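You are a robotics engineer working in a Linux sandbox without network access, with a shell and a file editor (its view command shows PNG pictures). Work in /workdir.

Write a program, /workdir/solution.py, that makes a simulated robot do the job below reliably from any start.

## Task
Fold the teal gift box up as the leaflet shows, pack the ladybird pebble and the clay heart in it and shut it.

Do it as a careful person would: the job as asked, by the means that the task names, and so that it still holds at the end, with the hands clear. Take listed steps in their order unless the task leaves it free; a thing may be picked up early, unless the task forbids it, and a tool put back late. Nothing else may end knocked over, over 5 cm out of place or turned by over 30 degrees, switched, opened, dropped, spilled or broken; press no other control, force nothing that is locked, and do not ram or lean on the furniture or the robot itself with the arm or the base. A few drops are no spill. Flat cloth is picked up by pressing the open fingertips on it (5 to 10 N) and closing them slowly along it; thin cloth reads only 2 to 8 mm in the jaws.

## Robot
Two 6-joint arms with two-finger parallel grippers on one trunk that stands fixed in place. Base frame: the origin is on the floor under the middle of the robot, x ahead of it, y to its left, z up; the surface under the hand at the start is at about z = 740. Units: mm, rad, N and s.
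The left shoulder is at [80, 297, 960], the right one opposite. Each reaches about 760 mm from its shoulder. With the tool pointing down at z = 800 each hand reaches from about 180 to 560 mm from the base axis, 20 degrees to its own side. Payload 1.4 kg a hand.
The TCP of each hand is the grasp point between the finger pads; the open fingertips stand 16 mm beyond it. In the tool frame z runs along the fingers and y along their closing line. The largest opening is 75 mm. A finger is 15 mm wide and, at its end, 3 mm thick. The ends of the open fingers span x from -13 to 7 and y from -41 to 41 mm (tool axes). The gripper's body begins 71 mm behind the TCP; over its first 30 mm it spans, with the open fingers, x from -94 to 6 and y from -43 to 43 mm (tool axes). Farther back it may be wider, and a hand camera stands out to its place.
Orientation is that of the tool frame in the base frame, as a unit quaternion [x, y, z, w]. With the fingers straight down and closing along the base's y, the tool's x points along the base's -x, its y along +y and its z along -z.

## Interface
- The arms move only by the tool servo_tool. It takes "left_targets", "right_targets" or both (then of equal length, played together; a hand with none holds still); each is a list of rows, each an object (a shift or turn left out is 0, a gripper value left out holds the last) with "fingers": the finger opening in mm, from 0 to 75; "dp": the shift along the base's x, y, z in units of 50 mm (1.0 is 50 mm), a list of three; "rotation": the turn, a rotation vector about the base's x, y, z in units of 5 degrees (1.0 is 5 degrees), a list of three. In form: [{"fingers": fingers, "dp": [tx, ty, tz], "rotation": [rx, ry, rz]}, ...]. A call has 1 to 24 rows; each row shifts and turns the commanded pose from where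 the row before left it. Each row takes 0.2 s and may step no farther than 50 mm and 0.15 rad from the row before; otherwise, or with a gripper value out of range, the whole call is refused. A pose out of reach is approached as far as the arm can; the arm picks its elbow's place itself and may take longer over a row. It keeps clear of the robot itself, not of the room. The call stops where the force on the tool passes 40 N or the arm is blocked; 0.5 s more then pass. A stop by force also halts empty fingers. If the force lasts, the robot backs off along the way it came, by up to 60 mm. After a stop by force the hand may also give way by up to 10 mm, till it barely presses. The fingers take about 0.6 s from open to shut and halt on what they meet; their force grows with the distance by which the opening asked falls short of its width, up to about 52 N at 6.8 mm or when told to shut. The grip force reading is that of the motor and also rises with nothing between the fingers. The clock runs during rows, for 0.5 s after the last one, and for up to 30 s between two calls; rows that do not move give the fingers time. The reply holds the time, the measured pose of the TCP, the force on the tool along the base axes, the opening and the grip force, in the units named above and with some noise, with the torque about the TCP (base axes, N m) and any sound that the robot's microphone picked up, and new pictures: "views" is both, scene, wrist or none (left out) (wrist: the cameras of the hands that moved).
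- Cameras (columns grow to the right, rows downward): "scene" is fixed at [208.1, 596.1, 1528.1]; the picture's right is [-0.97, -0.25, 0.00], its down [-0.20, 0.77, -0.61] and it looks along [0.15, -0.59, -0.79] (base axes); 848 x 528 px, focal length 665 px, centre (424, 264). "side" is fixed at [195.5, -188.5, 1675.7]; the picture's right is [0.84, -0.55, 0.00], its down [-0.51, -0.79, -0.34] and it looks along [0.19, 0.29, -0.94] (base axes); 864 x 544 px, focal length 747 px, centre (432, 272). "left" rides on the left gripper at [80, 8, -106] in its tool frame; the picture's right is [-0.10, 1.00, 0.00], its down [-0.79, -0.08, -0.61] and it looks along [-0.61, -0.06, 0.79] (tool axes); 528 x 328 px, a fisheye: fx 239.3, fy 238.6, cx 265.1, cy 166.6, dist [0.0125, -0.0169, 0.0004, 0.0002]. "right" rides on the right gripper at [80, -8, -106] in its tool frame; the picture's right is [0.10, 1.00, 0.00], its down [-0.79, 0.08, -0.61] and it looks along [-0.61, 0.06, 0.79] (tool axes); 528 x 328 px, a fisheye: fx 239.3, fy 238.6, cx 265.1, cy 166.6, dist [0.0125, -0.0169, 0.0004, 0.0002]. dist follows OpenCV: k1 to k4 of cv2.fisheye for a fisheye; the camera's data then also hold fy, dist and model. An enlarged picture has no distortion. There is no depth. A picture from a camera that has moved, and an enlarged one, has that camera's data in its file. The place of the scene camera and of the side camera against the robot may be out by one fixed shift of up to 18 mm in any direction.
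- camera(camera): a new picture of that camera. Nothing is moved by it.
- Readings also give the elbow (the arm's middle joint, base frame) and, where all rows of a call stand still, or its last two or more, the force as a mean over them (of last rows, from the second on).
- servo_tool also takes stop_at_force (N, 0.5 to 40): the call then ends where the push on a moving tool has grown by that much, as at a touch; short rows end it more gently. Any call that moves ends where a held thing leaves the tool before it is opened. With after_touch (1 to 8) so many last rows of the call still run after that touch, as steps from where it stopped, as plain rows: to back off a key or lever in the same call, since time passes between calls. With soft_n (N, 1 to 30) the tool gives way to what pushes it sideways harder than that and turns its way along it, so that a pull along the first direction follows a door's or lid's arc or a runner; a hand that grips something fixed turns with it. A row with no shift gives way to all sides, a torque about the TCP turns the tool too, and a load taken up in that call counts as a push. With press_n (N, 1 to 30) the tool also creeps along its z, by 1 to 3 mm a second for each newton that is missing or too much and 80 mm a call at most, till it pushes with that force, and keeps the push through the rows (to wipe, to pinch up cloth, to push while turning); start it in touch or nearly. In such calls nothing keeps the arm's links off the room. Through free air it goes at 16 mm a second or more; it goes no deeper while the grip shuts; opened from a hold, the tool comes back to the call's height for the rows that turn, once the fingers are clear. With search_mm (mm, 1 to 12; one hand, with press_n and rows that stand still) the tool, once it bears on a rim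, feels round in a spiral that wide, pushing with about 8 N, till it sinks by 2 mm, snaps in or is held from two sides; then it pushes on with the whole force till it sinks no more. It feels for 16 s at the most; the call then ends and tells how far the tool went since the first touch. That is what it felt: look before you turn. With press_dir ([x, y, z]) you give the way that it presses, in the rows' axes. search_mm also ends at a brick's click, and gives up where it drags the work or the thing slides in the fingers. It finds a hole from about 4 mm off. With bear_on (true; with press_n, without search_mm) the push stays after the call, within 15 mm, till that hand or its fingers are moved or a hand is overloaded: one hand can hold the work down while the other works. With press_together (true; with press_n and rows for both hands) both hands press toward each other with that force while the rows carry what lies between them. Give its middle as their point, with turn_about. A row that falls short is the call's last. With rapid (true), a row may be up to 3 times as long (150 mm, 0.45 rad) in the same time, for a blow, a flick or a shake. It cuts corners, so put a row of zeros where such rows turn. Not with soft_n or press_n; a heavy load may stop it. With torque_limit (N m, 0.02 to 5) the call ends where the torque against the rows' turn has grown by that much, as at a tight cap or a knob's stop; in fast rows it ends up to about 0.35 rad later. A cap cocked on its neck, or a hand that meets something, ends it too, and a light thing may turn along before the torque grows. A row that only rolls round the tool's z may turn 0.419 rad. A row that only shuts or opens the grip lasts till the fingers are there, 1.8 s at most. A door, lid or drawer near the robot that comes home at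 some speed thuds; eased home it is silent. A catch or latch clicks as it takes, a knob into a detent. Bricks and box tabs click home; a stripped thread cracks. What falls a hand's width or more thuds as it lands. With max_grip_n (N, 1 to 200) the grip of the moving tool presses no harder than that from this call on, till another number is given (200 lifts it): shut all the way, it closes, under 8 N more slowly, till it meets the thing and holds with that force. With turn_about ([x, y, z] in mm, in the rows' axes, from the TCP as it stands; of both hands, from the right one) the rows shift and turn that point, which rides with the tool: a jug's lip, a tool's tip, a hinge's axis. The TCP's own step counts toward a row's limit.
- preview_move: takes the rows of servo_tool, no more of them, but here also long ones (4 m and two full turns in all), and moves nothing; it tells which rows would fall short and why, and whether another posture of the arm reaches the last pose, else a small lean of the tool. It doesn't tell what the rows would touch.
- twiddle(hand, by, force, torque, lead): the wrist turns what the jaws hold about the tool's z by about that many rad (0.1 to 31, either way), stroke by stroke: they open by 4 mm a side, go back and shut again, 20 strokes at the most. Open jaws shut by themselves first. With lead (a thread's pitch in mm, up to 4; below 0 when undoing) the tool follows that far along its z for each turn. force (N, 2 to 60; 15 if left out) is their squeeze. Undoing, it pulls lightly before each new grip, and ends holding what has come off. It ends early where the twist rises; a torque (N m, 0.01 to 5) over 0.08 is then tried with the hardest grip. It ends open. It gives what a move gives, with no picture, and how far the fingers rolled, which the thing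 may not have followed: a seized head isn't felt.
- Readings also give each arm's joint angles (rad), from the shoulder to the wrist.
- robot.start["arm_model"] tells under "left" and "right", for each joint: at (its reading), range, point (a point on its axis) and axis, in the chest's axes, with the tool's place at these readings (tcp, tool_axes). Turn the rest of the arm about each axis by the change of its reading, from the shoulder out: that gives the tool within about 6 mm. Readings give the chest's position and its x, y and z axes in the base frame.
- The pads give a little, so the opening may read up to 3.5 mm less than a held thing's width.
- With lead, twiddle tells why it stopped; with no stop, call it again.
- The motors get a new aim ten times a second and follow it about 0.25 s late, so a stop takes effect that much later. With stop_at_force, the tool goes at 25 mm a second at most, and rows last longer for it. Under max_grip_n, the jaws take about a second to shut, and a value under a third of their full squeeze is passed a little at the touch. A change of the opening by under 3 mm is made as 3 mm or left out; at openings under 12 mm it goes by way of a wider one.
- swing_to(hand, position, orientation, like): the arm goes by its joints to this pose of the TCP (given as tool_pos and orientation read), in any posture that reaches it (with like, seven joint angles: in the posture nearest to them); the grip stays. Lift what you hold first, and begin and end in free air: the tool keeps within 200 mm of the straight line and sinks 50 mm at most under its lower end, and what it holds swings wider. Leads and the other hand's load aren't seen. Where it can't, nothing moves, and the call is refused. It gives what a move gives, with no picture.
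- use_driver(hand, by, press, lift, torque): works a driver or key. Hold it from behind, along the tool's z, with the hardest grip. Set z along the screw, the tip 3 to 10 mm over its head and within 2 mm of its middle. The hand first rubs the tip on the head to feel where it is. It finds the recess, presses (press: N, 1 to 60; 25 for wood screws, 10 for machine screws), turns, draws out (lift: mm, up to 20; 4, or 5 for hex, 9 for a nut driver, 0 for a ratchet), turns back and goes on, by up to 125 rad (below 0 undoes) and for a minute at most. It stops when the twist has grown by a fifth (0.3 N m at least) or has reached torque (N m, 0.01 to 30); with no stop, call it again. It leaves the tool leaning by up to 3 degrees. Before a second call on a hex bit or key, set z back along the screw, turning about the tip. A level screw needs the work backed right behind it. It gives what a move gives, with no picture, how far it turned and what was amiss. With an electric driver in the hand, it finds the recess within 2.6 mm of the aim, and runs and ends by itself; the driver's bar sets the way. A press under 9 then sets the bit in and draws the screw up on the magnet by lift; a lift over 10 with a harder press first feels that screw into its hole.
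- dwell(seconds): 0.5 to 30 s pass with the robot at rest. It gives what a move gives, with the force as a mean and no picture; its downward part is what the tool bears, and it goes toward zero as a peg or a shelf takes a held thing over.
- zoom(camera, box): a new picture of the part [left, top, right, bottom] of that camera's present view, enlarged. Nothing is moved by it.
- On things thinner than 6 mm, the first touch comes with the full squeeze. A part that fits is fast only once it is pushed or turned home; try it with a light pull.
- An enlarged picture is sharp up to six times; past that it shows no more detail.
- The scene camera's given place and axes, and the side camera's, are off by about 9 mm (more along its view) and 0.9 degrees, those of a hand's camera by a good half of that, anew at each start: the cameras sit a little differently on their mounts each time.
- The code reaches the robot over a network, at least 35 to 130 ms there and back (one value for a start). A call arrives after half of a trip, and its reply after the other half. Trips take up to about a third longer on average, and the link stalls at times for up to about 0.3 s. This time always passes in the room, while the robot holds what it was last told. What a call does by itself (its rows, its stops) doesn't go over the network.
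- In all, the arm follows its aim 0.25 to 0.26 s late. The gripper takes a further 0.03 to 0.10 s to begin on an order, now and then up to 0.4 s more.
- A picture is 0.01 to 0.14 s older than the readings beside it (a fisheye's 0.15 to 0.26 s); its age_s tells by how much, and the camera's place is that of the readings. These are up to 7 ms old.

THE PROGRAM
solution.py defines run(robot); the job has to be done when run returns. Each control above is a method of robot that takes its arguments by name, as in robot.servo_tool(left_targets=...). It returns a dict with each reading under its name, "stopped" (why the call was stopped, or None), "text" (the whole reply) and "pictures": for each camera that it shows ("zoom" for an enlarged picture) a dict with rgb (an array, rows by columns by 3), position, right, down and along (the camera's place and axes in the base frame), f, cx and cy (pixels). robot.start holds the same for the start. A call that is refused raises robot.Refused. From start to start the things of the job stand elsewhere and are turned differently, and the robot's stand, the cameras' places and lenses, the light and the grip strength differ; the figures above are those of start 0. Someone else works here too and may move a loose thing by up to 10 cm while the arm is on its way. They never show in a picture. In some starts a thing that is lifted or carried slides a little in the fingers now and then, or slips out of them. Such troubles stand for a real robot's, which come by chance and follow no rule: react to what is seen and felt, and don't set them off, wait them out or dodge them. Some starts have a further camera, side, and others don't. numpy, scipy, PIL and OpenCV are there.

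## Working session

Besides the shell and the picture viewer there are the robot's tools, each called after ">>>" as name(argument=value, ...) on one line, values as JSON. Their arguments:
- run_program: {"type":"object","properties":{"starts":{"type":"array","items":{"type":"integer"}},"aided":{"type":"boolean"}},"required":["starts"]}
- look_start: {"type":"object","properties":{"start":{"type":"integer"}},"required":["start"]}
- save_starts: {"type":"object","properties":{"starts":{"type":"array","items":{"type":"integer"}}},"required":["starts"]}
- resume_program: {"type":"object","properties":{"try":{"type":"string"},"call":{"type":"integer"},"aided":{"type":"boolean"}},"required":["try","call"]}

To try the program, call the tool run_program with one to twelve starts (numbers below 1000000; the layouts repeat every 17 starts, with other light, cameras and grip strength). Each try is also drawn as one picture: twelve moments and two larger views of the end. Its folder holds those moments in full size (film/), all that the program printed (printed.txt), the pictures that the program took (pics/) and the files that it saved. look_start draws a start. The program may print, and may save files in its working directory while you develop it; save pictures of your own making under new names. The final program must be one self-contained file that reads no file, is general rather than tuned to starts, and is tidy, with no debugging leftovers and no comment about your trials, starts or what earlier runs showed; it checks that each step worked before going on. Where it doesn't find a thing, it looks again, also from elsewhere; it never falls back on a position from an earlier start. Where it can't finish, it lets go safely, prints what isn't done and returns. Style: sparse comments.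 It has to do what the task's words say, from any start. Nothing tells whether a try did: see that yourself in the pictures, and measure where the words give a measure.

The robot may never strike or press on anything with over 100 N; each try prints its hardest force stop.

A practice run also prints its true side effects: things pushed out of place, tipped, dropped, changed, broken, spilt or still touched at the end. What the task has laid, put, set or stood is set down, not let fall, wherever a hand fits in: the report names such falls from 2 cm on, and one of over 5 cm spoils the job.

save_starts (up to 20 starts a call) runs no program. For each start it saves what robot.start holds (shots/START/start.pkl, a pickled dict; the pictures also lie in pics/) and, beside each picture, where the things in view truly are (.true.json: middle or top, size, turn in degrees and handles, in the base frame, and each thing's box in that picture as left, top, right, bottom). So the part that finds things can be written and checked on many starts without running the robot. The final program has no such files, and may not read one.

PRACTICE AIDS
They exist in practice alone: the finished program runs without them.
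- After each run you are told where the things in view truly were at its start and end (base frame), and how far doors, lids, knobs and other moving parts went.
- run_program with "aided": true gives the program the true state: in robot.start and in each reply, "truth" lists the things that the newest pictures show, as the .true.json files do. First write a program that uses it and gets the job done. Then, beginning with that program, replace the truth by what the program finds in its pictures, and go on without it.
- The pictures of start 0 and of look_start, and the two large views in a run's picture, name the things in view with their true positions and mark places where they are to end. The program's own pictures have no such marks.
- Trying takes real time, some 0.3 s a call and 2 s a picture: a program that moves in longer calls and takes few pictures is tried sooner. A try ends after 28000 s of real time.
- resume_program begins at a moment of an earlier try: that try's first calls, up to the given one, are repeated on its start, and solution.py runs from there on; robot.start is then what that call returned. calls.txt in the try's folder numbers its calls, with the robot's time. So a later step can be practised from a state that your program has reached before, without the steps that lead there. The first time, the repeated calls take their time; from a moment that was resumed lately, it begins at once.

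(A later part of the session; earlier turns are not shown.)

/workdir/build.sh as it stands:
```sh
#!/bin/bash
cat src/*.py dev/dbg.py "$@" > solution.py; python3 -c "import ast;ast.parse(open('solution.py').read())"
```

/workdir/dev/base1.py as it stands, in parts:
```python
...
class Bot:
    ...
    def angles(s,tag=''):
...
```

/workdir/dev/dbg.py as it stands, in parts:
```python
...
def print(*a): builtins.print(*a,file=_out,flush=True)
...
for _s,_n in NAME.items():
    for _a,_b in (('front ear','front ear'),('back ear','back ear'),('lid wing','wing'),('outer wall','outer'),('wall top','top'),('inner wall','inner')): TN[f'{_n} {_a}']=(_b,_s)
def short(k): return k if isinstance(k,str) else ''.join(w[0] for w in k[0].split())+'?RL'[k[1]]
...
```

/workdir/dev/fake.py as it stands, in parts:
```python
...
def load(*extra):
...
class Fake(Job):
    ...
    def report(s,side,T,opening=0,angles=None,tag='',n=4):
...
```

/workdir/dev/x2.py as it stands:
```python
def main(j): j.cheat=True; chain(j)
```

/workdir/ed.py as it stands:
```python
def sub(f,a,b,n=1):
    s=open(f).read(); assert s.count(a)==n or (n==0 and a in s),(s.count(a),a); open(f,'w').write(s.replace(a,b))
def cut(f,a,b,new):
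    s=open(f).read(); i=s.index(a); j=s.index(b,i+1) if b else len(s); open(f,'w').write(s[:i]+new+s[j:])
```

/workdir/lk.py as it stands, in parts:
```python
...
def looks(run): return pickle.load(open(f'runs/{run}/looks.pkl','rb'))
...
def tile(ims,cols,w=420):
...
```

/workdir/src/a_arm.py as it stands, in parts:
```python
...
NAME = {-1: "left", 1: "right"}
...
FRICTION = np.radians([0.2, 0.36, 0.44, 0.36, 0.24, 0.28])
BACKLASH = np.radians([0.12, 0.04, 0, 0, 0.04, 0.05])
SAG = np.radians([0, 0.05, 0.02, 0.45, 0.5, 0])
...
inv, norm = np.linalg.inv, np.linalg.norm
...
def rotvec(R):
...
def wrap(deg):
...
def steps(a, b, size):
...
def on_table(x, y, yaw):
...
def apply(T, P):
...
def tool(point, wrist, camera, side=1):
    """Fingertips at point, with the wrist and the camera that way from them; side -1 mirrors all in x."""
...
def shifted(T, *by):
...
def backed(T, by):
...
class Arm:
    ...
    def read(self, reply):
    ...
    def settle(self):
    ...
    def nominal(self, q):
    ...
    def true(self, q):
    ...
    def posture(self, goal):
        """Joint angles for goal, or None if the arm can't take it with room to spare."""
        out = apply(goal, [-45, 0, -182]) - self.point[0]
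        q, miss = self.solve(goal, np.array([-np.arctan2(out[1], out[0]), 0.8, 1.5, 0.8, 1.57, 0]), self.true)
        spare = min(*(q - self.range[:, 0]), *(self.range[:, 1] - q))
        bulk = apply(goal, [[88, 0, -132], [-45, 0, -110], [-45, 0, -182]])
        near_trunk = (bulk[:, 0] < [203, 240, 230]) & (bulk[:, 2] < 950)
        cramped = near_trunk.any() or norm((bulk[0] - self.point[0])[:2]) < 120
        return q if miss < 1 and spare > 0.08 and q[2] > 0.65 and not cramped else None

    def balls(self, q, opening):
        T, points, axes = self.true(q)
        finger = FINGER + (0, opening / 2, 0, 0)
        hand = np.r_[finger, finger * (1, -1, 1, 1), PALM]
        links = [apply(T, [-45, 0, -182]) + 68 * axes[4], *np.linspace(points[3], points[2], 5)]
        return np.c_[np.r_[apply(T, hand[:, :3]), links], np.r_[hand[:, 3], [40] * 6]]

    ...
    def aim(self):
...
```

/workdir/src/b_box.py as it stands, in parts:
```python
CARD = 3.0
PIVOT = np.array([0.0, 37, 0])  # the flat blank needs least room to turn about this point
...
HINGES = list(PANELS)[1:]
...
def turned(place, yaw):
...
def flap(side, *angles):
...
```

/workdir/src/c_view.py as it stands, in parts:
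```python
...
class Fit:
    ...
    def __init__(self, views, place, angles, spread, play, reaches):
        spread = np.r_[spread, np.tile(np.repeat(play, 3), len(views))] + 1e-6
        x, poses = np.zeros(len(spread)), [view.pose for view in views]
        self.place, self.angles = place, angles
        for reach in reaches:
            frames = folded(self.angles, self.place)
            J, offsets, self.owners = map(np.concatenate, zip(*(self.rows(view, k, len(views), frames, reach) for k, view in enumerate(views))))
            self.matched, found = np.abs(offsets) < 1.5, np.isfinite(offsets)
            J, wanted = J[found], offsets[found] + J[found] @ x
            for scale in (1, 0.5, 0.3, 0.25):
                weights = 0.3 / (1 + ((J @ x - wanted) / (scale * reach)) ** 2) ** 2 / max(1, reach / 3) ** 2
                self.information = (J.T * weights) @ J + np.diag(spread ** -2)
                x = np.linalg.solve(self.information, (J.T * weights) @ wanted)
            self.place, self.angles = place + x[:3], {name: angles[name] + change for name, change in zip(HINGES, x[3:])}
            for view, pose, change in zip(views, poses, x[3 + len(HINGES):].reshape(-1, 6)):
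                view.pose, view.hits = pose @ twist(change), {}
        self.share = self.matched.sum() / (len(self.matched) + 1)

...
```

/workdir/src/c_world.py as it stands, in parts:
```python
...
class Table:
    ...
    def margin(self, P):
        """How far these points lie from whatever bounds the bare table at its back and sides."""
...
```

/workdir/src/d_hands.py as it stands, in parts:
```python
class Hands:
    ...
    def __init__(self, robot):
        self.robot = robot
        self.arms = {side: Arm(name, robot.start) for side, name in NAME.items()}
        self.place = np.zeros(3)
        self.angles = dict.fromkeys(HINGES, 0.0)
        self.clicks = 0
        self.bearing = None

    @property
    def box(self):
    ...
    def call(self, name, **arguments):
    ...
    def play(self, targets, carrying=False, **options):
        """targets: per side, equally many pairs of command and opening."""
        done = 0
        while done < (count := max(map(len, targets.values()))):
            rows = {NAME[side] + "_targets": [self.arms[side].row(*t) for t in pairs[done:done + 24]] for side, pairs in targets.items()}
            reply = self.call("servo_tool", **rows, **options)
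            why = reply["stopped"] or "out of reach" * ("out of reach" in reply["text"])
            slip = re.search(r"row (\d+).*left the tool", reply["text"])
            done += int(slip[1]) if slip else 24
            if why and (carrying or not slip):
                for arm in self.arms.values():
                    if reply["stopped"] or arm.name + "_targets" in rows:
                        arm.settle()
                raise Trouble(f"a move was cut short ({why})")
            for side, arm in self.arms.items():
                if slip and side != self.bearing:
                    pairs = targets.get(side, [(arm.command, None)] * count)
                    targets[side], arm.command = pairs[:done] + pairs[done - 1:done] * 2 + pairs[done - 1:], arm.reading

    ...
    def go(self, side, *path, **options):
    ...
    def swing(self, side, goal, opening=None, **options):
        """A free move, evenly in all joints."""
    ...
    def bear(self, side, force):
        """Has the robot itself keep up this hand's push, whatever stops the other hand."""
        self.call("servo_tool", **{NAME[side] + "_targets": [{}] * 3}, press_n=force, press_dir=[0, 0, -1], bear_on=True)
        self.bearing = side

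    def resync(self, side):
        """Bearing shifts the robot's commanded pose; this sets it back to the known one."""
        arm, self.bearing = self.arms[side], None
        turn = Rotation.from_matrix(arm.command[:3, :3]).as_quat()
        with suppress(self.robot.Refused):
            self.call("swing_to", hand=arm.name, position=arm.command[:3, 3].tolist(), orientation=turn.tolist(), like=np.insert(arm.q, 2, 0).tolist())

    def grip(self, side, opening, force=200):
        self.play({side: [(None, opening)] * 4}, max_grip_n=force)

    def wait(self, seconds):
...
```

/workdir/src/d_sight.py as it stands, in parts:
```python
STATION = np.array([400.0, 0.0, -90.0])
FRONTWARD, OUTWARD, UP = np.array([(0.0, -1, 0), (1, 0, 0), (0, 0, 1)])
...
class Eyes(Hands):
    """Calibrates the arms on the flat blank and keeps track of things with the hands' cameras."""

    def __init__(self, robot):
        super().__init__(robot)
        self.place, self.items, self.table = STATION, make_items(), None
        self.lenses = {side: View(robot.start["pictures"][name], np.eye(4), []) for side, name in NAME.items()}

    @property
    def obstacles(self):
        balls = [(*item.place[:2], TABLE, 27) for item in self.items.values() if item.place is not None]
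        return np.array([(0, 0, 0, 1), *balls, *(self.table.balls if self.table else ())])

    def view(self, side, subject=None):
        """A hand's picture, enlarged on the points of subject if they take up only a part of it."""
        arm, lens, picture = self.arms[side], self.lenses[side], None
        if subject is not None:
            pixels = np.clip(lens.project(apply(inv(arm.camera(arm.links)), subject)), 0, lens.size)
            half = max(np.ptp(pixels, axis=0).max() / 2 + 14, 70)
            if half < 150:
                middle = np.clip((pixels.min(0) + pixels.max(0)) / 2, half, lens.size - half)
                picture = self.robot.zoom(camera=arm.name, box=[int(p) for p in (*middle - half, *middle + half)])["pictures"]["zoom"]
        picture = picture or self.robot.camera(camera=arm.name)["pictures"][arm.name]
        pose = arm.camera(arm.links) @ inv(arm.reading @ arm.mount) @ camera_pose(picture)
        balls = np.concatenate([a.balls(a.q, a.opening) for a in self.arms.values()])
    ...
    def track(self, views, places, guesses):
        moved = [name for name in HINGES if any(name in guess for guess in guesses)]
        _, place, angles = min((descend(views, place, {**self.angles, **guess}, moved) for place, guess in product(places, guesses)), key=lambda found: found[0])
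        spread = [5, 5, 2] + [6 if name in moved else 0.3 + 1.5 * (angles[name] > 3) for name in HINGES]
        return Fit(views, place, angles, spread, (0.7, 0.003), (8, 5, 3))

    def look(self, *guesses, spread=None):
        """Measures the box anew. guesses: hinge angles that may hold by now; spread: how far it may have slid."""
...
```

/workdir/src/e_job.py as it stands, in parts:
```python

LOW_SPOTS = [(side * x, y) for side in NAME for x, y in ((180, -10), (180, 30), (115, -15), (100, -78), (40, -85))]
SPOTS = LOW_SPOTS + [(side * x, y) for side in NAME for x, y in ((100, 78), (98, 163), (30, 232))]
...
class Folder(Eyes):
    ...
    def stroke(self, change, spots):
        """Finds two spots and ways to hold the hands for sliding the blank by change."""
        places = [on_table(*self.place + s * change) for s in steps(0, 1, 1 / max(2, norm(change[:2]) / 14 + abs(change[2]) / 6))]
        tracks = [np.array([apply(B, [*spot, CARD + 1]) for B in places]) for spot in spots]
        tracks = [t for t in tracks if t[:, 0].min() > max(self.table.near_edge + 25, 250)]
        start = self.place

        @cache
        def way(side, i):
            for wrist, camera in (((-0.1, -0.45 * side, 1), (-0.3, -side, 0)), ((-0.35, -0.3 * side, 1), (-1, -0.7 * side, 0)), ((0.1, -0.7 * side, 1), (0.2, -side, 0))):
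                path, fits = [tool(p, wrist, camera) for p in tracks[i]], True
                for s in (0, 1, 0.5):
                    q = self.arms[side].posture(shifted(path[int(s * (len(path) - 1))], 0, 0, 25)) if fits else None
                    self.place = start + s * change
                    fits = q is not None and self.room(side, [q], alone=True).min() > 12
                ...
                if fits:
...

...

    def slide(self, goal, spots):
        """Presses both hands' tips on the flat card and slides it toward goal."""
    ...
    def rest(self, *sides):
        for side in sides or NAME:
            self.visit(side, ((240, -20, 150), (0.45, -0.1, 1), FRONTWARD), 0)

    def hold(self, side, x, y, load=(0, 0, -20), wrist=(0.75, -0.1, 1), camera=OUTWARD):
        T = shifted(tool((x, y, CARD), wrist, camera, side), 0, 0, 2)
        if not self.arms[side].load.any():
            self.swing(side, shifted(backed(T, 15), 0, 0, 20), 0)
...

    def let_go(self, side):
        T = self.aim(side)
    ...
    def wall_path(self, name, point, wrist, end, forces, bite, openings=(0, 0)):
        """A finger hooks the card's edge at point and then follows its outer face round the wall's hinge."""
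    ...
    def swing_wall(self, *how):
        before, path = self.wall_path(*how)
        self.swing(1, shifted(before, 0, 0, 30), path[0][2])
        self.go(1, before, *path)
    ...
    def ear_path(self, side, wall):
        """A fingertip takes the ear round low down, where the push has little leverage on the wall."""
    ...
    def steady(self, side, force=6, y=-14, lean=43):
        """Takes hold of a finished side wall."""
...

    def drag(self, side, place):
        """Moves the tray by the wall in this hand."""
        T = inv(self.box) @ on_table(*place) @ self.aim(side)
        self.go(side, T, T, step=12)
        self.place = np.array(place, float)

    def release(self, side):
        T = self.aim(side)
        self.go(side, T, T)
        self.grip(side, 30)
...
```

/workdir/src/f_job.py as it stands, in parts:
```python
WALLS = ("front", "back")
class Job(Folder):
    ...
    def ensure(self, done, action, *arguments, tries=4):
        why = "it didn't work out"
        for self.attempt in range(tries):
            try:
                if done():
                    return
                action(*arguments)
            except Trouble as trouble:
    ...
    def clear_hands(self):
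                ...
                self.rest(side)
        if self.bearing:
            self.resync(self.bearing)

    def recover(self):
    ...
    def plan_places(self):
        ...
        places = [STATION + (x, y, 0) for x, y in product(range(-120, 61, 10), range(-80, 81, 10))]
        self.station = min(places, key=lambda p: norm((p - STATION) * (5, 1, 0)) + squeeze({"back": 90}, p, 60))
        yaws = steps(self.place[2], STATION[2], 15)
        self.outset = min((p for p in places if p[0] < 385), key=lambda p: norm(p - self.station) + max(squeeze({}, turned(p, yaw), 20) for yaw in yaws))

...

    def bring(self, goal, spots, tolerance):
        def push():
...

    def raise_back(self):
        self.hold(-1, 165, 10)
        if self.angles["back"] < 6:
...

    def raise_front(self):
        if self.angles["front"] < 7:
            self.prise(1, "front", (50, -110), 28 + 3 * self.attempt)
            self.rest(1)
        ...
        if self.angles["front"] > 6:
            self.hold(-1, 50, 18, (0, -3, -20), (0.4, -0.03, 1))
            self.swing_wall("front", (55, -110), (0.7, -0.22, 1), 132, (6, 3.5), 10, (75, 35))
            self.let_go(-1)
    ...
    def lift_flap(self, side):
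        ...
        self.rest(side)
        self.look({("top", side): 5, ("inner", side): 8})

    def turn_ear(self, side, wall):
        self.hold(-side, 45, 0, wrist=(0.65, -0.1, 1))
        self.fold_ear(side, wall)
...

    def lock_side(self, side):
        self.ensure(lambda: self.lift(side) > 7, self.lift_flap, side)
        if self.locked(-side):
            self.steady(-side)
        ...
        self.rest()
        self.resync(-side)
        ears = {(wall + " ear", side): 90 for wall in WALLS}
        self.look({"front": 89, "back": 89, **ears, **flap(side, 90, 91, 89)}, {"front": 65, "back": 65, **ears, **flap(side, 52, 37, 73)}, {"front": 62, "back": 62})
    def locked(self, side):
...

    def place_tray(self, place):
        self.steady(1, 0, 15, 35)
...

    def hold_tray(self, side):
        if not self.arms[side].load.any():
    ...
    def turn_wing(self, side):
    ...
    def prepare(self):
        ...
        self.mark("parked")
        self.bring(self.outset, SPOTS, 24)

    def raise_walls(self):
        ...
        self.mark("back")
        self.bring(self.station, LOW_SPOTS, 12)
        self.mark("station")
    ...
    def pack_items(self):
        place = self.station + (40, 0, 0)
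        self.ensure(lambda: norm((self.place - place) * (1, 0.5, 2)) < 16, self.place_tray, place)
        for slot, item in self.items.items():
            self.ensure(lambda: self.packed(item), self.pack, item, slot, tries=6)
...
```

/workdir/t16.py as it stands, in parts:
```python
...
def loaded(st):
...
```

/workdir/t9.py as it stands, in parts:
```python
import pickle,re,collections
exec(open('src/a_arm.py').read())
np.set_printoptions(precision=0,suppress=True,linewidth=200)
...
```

```bash
cd /workdir && cat > t22.py <<'EOF'
from lk import *
for L in looks(sys.argv[1]):
    r=[]
    for h in NAME:
        a=L['arms'][h]; r+=[(a['reading']-a['command'])[:3,3].round(),np.degrees(rotvec(a['reading'][:3,:3]@a['command'][:3,:3].T)).round(),'L'*int(a['load'].any())]
    if L['n']>int(sys.argv[2]): print(L['n'],*r)
EOF
python3 t22.py 098_start9 160 | head -12; python3 - <<'EOF'
import pickle
L=pickle.load(open('/workdir/runs/098_start9/log.pkl','rb'))
for l in L[181:188]:
    r=l['r']
    if 'left_tool_pos' in r: print(l['n'],l['name'],r['left_tool_pos'],r['left_opening'],r['stopped'],[x for x in r['text'].split('\n') if 'stopped' in x])
EOF
```

```text
161 [-2. -2. -5.] [-0.  1. -0.]  [ 2.  2. -2.] [ 0. -0.  0.] 
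171 [-2. -0. -6.] [ 0.  1. -0.]  [-2.  1. -5.] [-0.  1.  0.] 
189 [  2.  -6. -10.] [-2.  1.  2.]  [-2.  0. -4.] [-0.  1.  0.] 
207 [  2.  -6. -10.] [-2.  1.  2.]  [ 0. -2. -2.] [-0.  1. -1.] 
223 [  2.  -6. -10.] [-2.  1.  2.]  [-1. -2. -3.] [-0.  1.  1.] 
237 [ 2. -6. -9.] [-2.  0.  1.]  [-3. -1. -1.] [-0. -0.  0.] 
249 [ 67. -63.  53.] [-14. -10.  -1.] L [-2.  3. -5.] [ 0.  1. -0.] 
259 [ 67. -64.  53.] [-14. -10.  -1.] L [-2.  2. -4.] [0. 1. 1.] 
266 [ -1.  -8. -12.] [-2.  1.  1.]  [-2.  2. -4.] [0. 1. 1.] 
278 [ -1.  -9. -11.] [-3.  1.  2.]  [68. 53. 57.] [ 13. -13.   1.] L
288 [ -0.  -8. -12.] [-3.  1.  1.]  [72. 49. 57.] [ 12. -14.   1.] L
300 [ -0.  -9. -14.] [-3.  1.  1.]  [75. 45. 57.] [ 11. -15.   0.] L
182 servo_tool [370.1, 170.4, 772.1] 67.5 None []
183 servo_tool [370.4, 169.0, 774.2] 61.3 None []
184 servo_tool [369.8, 162.1, 775.0] 21.6 stopped in row 3 (left hand): the held thing left the tool; the commanded pose is now the measured one ['stopped in row 3 (left hand): the held thing left the tool; the commanded pose is now the measured one']
185 servo_tool [371.1, 144.0, 759.8] 0.0 None []
186 dwell [371.2, 144.0, 759.8] 0.0 None []
188 servo_tool [372.5, 153.9, 803.6] 74.8 None []
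```

```bash
cd /workdir && cat > /tmp/e.py <<'EOF'
from ed import *
f='src/a_arm.py'
sub(f,'''    @property
    def links(self):
        return self.q - BACKLASH * self.lead / FRICTION
''','''    @property
    def torque(self):
        T, points, axes = self.true(self.aim_q)
        return np.c_[np.cross(axes, T[:3, 3] - points), axes] @ self.load / 1000

    @property
    def links(self):
        return self.q - BACKLASH * self.lead / FRICTION - 1.35 * SAG * self.torque
''')
sub(f,'''        T, points, axes = self.true(q)
        torque = np.c_[np.cross(axes, T[:3, 3] - points), axes] @ load / 1000
        return self.nominal(q + self.lead + torque *''','''        return self.nominal(q + self.lead + self.torque *''')
sub(f,'q[2] > 0.65','q[2] > 0.55')
f='src/d_hands.py'
sub(f,'''        self.bearing = None

    @prop''','''        self.bearing, self.adrift = None, set()

    @prop''')
sub(f,'''            done += int(slip[1]) if slip else 24
''','''            done += int(slip[1]) if slip else 24
            if why:
                self.adrift = set(NAME)
''')
cut(f,'        self.bearing = side\n','    def grip','''        self.bearing = side
        self.adrift.add(side)

    def resync(self, side):
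        """Stops and bearing shift the robot's commanded pose; this sets it back to the known one."""
        arm = self.arms[side]
        turn = Rotation.from_matrix(arm.command[:3, :3]).as_quat()
        with suppress(self.robot.Refused):
            self.call("swing_to", hand=arm.name, position=arm.command[:3, 3].tolist(), orientation=turn.tolist(), like=np.insert(arm.q, 2, 0).tolist())
            self.adrift.remove(side)

''')
sub(f,'''        done = 0
''','''        done = 0
        if self.bearing in targets:
            self.bearing = None
''')
f='src/c_view.py'
sub(f,'np.tile(np.repeat(play, 3), len(views))]','np.repeat(play, 3)]')
f='src/d_sight.py'
sub(f,'spread, (0.7, 0.003), (8, 5, 3))','spread, [(1.5, 0.007) if arm.load.any() else (0.7, 0.003) for arm in self.arms.values()], (8, 5, 3))')
f='src/e_job.py'
sub(f,'''FRONTWARD), 0)

''','''FRONTWARD), 0)
            if side in self.adrift:
                self.resync(side)

''')
cut(f,'    def hold(','    def let_go','''    def hold(self, side, spot, opening, wrist, force=26):
        """Pins the card down with parted fingertips, so that it can't turn either."""
        T = tool((*spot, CARD + 2), wrist, OUTWARD, side)
        if not self.arms[side].load.any():
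            self.swing(side, shifted(backed(T, 15), 0, 0, 20), opening)
            self.go(side, shifted(T, 0, 0, 8), T, (T, -force * UP), step=15)

''')
sub(f,'self.swing(1, shifted(before, 0, 0, 30), path[0][2])','self.swing(1, backed(before, 35), path[0][2])')
sub(f,'''LOW_SPOTS = [(side * x, y) for side in NAME for x, y in ((180, -10), (180, 30), (115, -15), (100, -78), (40, -85))]''','''SIDE_SPOTS = [(side * 128, 0) for side in NAME]
LOW_SPOTS = SIDE_SPOTS + [(side * x, y) for side in NAME for x, y in ((180, -10), (180, 34), (100, -78), (40, -85))]''')
sub(f,'near_edge + 25, 250','near_edge + 15, 250')
f='src/f_job.py'
sub(f,'''        if self.bearing:
            self.resync(self.bearing)
''','')
sub(f,'''        self.resync(-side)
''','')
sub(f,'p[0] < 385','p[0] + 0.4 * p[1] < 372')
sub(f,'self.hold(-1, 165, 10)','self.hold(-1, (165, 18), 40, (0.75, 0, 1), 20)')
sub(f,'self.hold(-1, 50, 18, (0, -3, -20), (0.4, -0.03, 1))','self.hold(-1, (42, 18), 24, (0.5, -0.03, 1))')
sub(f,'self.hold(-side, 45, 0, wrist=(0.65, -0.1, 1))','self.centre()\n        self.hold(-side, (38, -4), 44, (0.65, -0.03, 1))')
sub(f,'(55, -110), (0.7, -0.22, 1)','(42, -110), (0.8, -0.25, 1)')
sub(f,'self.look({("top", side): 5, ("inner", side): 8})','self.look({("inner", side): 16})')
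sub(f,'''    def raise_front(self):
''','''    def raise_front(self):
        self.centre()
''')
sub(f,'''    def lock_side(self, side):
''','''    def lock_side(self, side):
        self.centre()
''')
cut(f,'    def bring(','    def raise_back','''    def lies_at(self, goal, tolerance):
        return norm((self.place - goal)[:2] * (1, 0.7)) < tolerance and abs(wrap(self.place[2] - goal[2])) < tolerance / 3

    def bring(self, goal, spots, tolerance):
        def push():
            miss = np.r_[goal[:2] - self.place[:2], wrap(goal[2] - self.place[2])]
            level = turned(goal, self.place[2])
            cramped = abs(miss[2]) > 25 and norm(level - self.place) > 35 and self.table.margin(apply(self.box, PIVOT))[0] < 235
            self.clear_hands()
            if self.locked(1):
                self.drag(1, goal)
            else:
                self.slide(level if cramped else goal + np.clip(0.2 * miss, -8, 8) * (1, 1, 0.4), spots)
            self.rest()
            self.look(spread=(40, 40, 18))

        self.ensure(lambda: self.lies_at(goal, tolerance), push, tries=10)

    def centre(self):
        self.bring(self.station, SIDE_SPOTS, 13)

''')
cut(f,'    def place_tray(','    def hold_tray','')
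sub(f,'''        place = self.station + (40, 0, 0)
        self.ensure(lambda: norm((self.place - place) * (1, 0.5, 2)) < 16, self.place_tray, place)
''','''        self.station = self.station + (40, 0, 0)
        self.centre()
''')
sub(f,'SPOTS, 24)','SPOTS, 20)'); sub(f,'LOW_SPOTS, 12)','LOW_SPOTS, 10)')
sub(f,'''        for self.attempt in range(tries):
            try:
                if done():
                    return
                action(*arguments)''','''        for attempt in range(tries):
            try:
                if done():
                    return
                self.attempt = attempt
                action(*arguments)''')
f='src/e_job.py'
cut(f,'    def drag(','    def release','''    def drag(self, side, place):
        """Moves the tray by a finished side wall."""
        self.steady(side, 0, 15, 35)
        T = inv(self.box) @ on_table(*place) @ self.aim(side)
        self.go(side, T, T, step=12)
        self.place = np.array(place, float)
        self.release(side)

''')
EOF
python3 -c "exec(open('/tmp/e.py').read())"
cat > t19.py <<'EOF'
from t16 import *
j,views,truth=loaded(4); j.place=STATION.copy(); j.angles.update(back=77,front=11)
for a in j.arms.values(): a.settle()
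j.rest(); j.hold(-1,(42,18),24,(.5,-.03,1)); j.report(-1,j.aim(-1),24,{'front':132},n=6)
b,p=j.wall_path("front", (42, -110), (0.8, -0.25, 1), 132, (6, 3.5), 10, (75, 35))
for (T,F,o),a in list(zip(p,steps(11,132,6)))[::3]: j.report(1,T,o,{'front':a},n=4)
j.let_go(-1); j.rest(); j.angles.update({'back':59,'front':72,('back ear',1):96,('front ear',1):100})
j.hold(1,(38,-4),44,(.65,-.03,1))
for A in ({},{'back':88,'front':85},{'back':43}): j.report(1,j.aim(1),44,A,n=7)
for w in WALLS:
  for (T,F),a in list(zip(j.ear_path(-1,w),steps(-15,162,10)))[::6]: j.report(-1,T,0,{(w+' ear',-1):a},n=4)
EOF
python3 t19.py
```

```text
 [-42.  18.   5.] ok miss 0 [ 30.  43.  99.  25.  68. -60.] tuck:-14(30) front:-2(12) base:1(8) table:4(8) feL:5(12) wL:7(18)
 [ 42. -70.  13.] ok miss 0 [ 39.  23. 141. -21.  67. -48.] front:-3(1) table:3(0) feR:16(2) base:18(8)
 [ 42. -64.  30.] ok miss 0 [ 39.  20. 140. -15.  66. -48.] front:-3(1) feR:14(2) table:20(0) ARM:33(15)
 [ 42. -53.  44.] ok miss 0 [ 37.  18. 137. -10.  65. -50.] front:-3(0) feR:12(2) ARM:31(15) table:34(0)
 [ 42. -38.  55.] ok miss 0 [ 36.  18. 133.  -6.  65. -51.] front:-5(0) feR:10(2) ARM:29(13) table:45(0)
 [ 42. -29.  59.] ok miss 0 [ 35.  19. 130.  -4.  64. -52.] front:-6(0) feR:10(2) ARM:29(13) base:48(0)
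 [ 42. -21.  58.] ok miss 0 [ 34.  20. 129.  -3.  64. -53.] front:-5(0) feR:12(2) ARM:29(13) base:48(0)
 [ 42. -11.  52.] ok miss 0 [ 33.  23. 127.  -4.  63. -53.] front:-3(0) feR:17(2) ARM:29(15) base:44(0)
 [42.  1. 44.] ok miss 0 [ 32.  26. 124.  -4.  63. -54.] front:-2(0) feR:21(2) ARM:28(15) back:36(8)
 [38. -4.  5.] ok miss 0 [ 32.  37. 111.  10.  61. -53.] feR:-5(6) beR:-4(14) base:1(0) table:4(0) front:14(6) back:26(8) iR:33(29)
 [38. -4.  5.] ok miss 0 [ 32.  37. 111.  10.  61. -53.] feR:-5(6) beR:-1(14) front:1(6) base:1(0) table:4(0) lid:6(14) wR:6(14)
 [38. -4.  5.] ok miss 0 [ 32.  37. 111.  10.  61. -53.] feR:-5(6) base:1(0) table:4(0) beR:5(12) front:14(6) back:26(8) iR:33(29)
 [-111.  -66.   11.] ok miss 0 [ 28.  20. 148. -16.  67. -64.] feL:-7(1) table:10(0) oL:15(0) front:16(5)
 [-109.  -33.   19.] ok miss 0 [ 24.  24. 135.  -1.  63. -66.] feL:-7(3) oL:15(0) table:18(0) front:22(13)
 [-78. -20.  25.] ok miss 0 [ 25.  31. 118.  16.  59. -63.] feL:1(3) base:21(0) oL:22(0) table:24(0)
 [-49. -42.  20.] ok miss 0 [ 30.  33. 117.  16.  58. -57.] feL:-2(0) front:8(0) base:16(0) table:19(0)
 [-111.   69.    6.] ok miss 0 [ 6. 60. 80. 36. 45.  7.] beL:-8(1) table:4(0) oL:14(0) wL:18(19)
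 [-110.   38.   22.] ok miss 0 [  7.  45. 106.  12.  48.  23.] beL:0(0) oL:17(0) table:20(0) wL:28(15)
 [-77.  27.  31.] ok miss 0 [ 15.  35. 129. -21.  64.  54.] beL:2(0) base:27(0) oL:27(0) table:30(0)
 [-49.  46.  21.] ok miss 0 [ 21.  39. 127. -27.  74.  66.] beL:0(0) back:10(0) base:16(0) feL:17(29)
```

```bash
cd /workdir && sed -i 's/(42, 18), 24, (0.5, -0.03, 1)/(42, 23), 24, (0.5, -0.12, 1)/; s/(38, -4), 44, (0.65, -0.03, 1)/(35, -2), 38, (0.6, -0.03, 1)/' src/f_job.py && cat > t19.py <<'EOF'
from t16 import *
import traceback
j,views,truth=loaded(4); j.centre=lambda:0
def trial(p,A,f):
    j.place=np.array(p,float); j.angles=dict.fromkeys(HINGES,0.); j.angles.update(A)
    for h,a in j.arms.items():
        a.q=a.posture(on_table(*STATION)@tool((240,-20,150),(.45,-.1,1),FRONTWARD,h)); a.settle(); a.opening=0
    j.attempt=0
    try: f(); return True
    except Trouble as e: return False
A0={'back':77,('inner',1):20,('inner',-1):20}; A1={**A0,'front':75}; A2={**A1,'back':59,'front':72,**{(w+' ear',h):98 for w in WALLS for h in NAME}}
A3={**A2,'back':89,'front':89,**flap(1,90,91,89),('front ear',1):90,('back ear',1):90}; A4={**A3,**flap(-1,90,91,89),('front ear',-1):90,('back ear',-1):90}
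A5={**A4,'tuck':68}; A6={**A5,('wing',1):98,('wing',-1):98}
T=[('back',{},j.raise_back,340),('flapL',{'back':77},lambda:j.lift_flap(-1),400),('front',A0,j.raise_front,400),('be',A1,lambda:j.turn_ear(1,'back'),400),('fe',A1,lambda:j.turn_ear(1,'front'),400),
('lock1',A2,lambda:j.lock_side(1),400),('lock2',A3,lambda:j.lock_side(-1),400),('tuck',A4,j.turn_tuck,440),('wing',A5,lambda:j.turn_wing(1),440),('shut',A6,j.shut_lid,440)]
for n,A,f,x in T[int(sys.argv[1])::2]:
    p=np.array([x,0,-90]); r=[]
    for k,st in enumerate((10,20,5)):
        for s in (-1,1):
            i=0
            while i<6 and trial(p+np.eye(3)[k]*s*st*(i+1),A,f): i+=1
            r.append(int(p[k]+s*st*i))
    print(n,trial(p,A,f),r,flush=True)
EOF
export OMP_NUM_THREADS=1; time (python3 t19.py 0 > /tmp/a & python3 t19.py 1 >/tmp/b; wait); cat /tmp/a /tmp/b
```

```text
back True [280, 400, -120, 120, -115, -75]
front True [360, 460, -120, 120, -110, -60]
fe True [380, 460, -120, 120, -95, -60]
lock2 True [390, 460, -120, 120, -110, -85]
wing True [390, 480, -60, 120, -120, -85]
flapL True [350, 460, -120, 120, -120, -70]
be True [340, 460, -120, 120, -120, -80]
lock1 True [370, 460, -100, 120, -95, -80]
tuck True [390, 460, -120, 60, -120, -85]
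shut True [380, 500, -120, 80, -115, -60]
real	1m31.343s
user	2m21.290s
sys	0m0.319s
```

```bash
cd /workdir && cat > /tmp/e.py <<'EOF'
from ed import *
f='src/f_job.py'
sub(f,'norm((p - STATION) * (5, 1, 0))','norm((p - STATION - (20, 0, 0)) * (5, 1, 0))')
sub(f,'''        self.station = self.station + (40, 0, 0)
''','')
EOF
python3 -c "exec(open('/tmp/e.py').read())"; export OMP_NUM_THREADS=1; (python3 t18.py 0 1 8 > /tmp/a & python3 t18.py 10 11 16 >/tmp/b; wait); cat /tmp/a /tmp/b | sed 's/array//g'; ./build.sh dev/x2.py
```

```text
0 [290. -40. -90.] [420.   0. -90.] [351.7 325.1 288. ] [ 393. -164.  216.] (([510., 320.]), ([70.])) (([ 510., -290.]), ([70.]))
2308 17
1 [380. -30. -90.] [420.   0. -90.] [663.1 212.1 216. ] [ 517.6 -325.9  234. ] (([663.1, 212.1]), ([107.])) (([ 517.6, -325.9]), ([78.]))
2243 17
8 [280.   0. -90.] [420. -20. -90.] [424.  141.3 210. ] [ 428.8 -341.5   18. ] (([530., 210.]), ([64.])) (([ 510., -320.]), ([70.]))
2296 17
10 [340. -20. -90.] [420. -20. -90.] [395.6 198.7 216. ] [ 347.5 -265.   180. ] (([580., 210.]), ([98.])) (([ 520., -350.]), ([80.]))
2571 18
11 [390. -50. -90.] [420.   0. -90.] [489.2 368.9 288. ] [ 563.9 -203.2  252. ] (([489.2, 368.9]), ([59.])) (([ 550., -250.]), ([58.]))
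2223 13
16 [370.   0. -90.] [420.   0. -90.] [500.2 271.7 198. ] [ 470.3 -185.4  288. ] (([520., 310.]), ([80.])) (([ 510., -300.]), ([70.]))
2490 14
```

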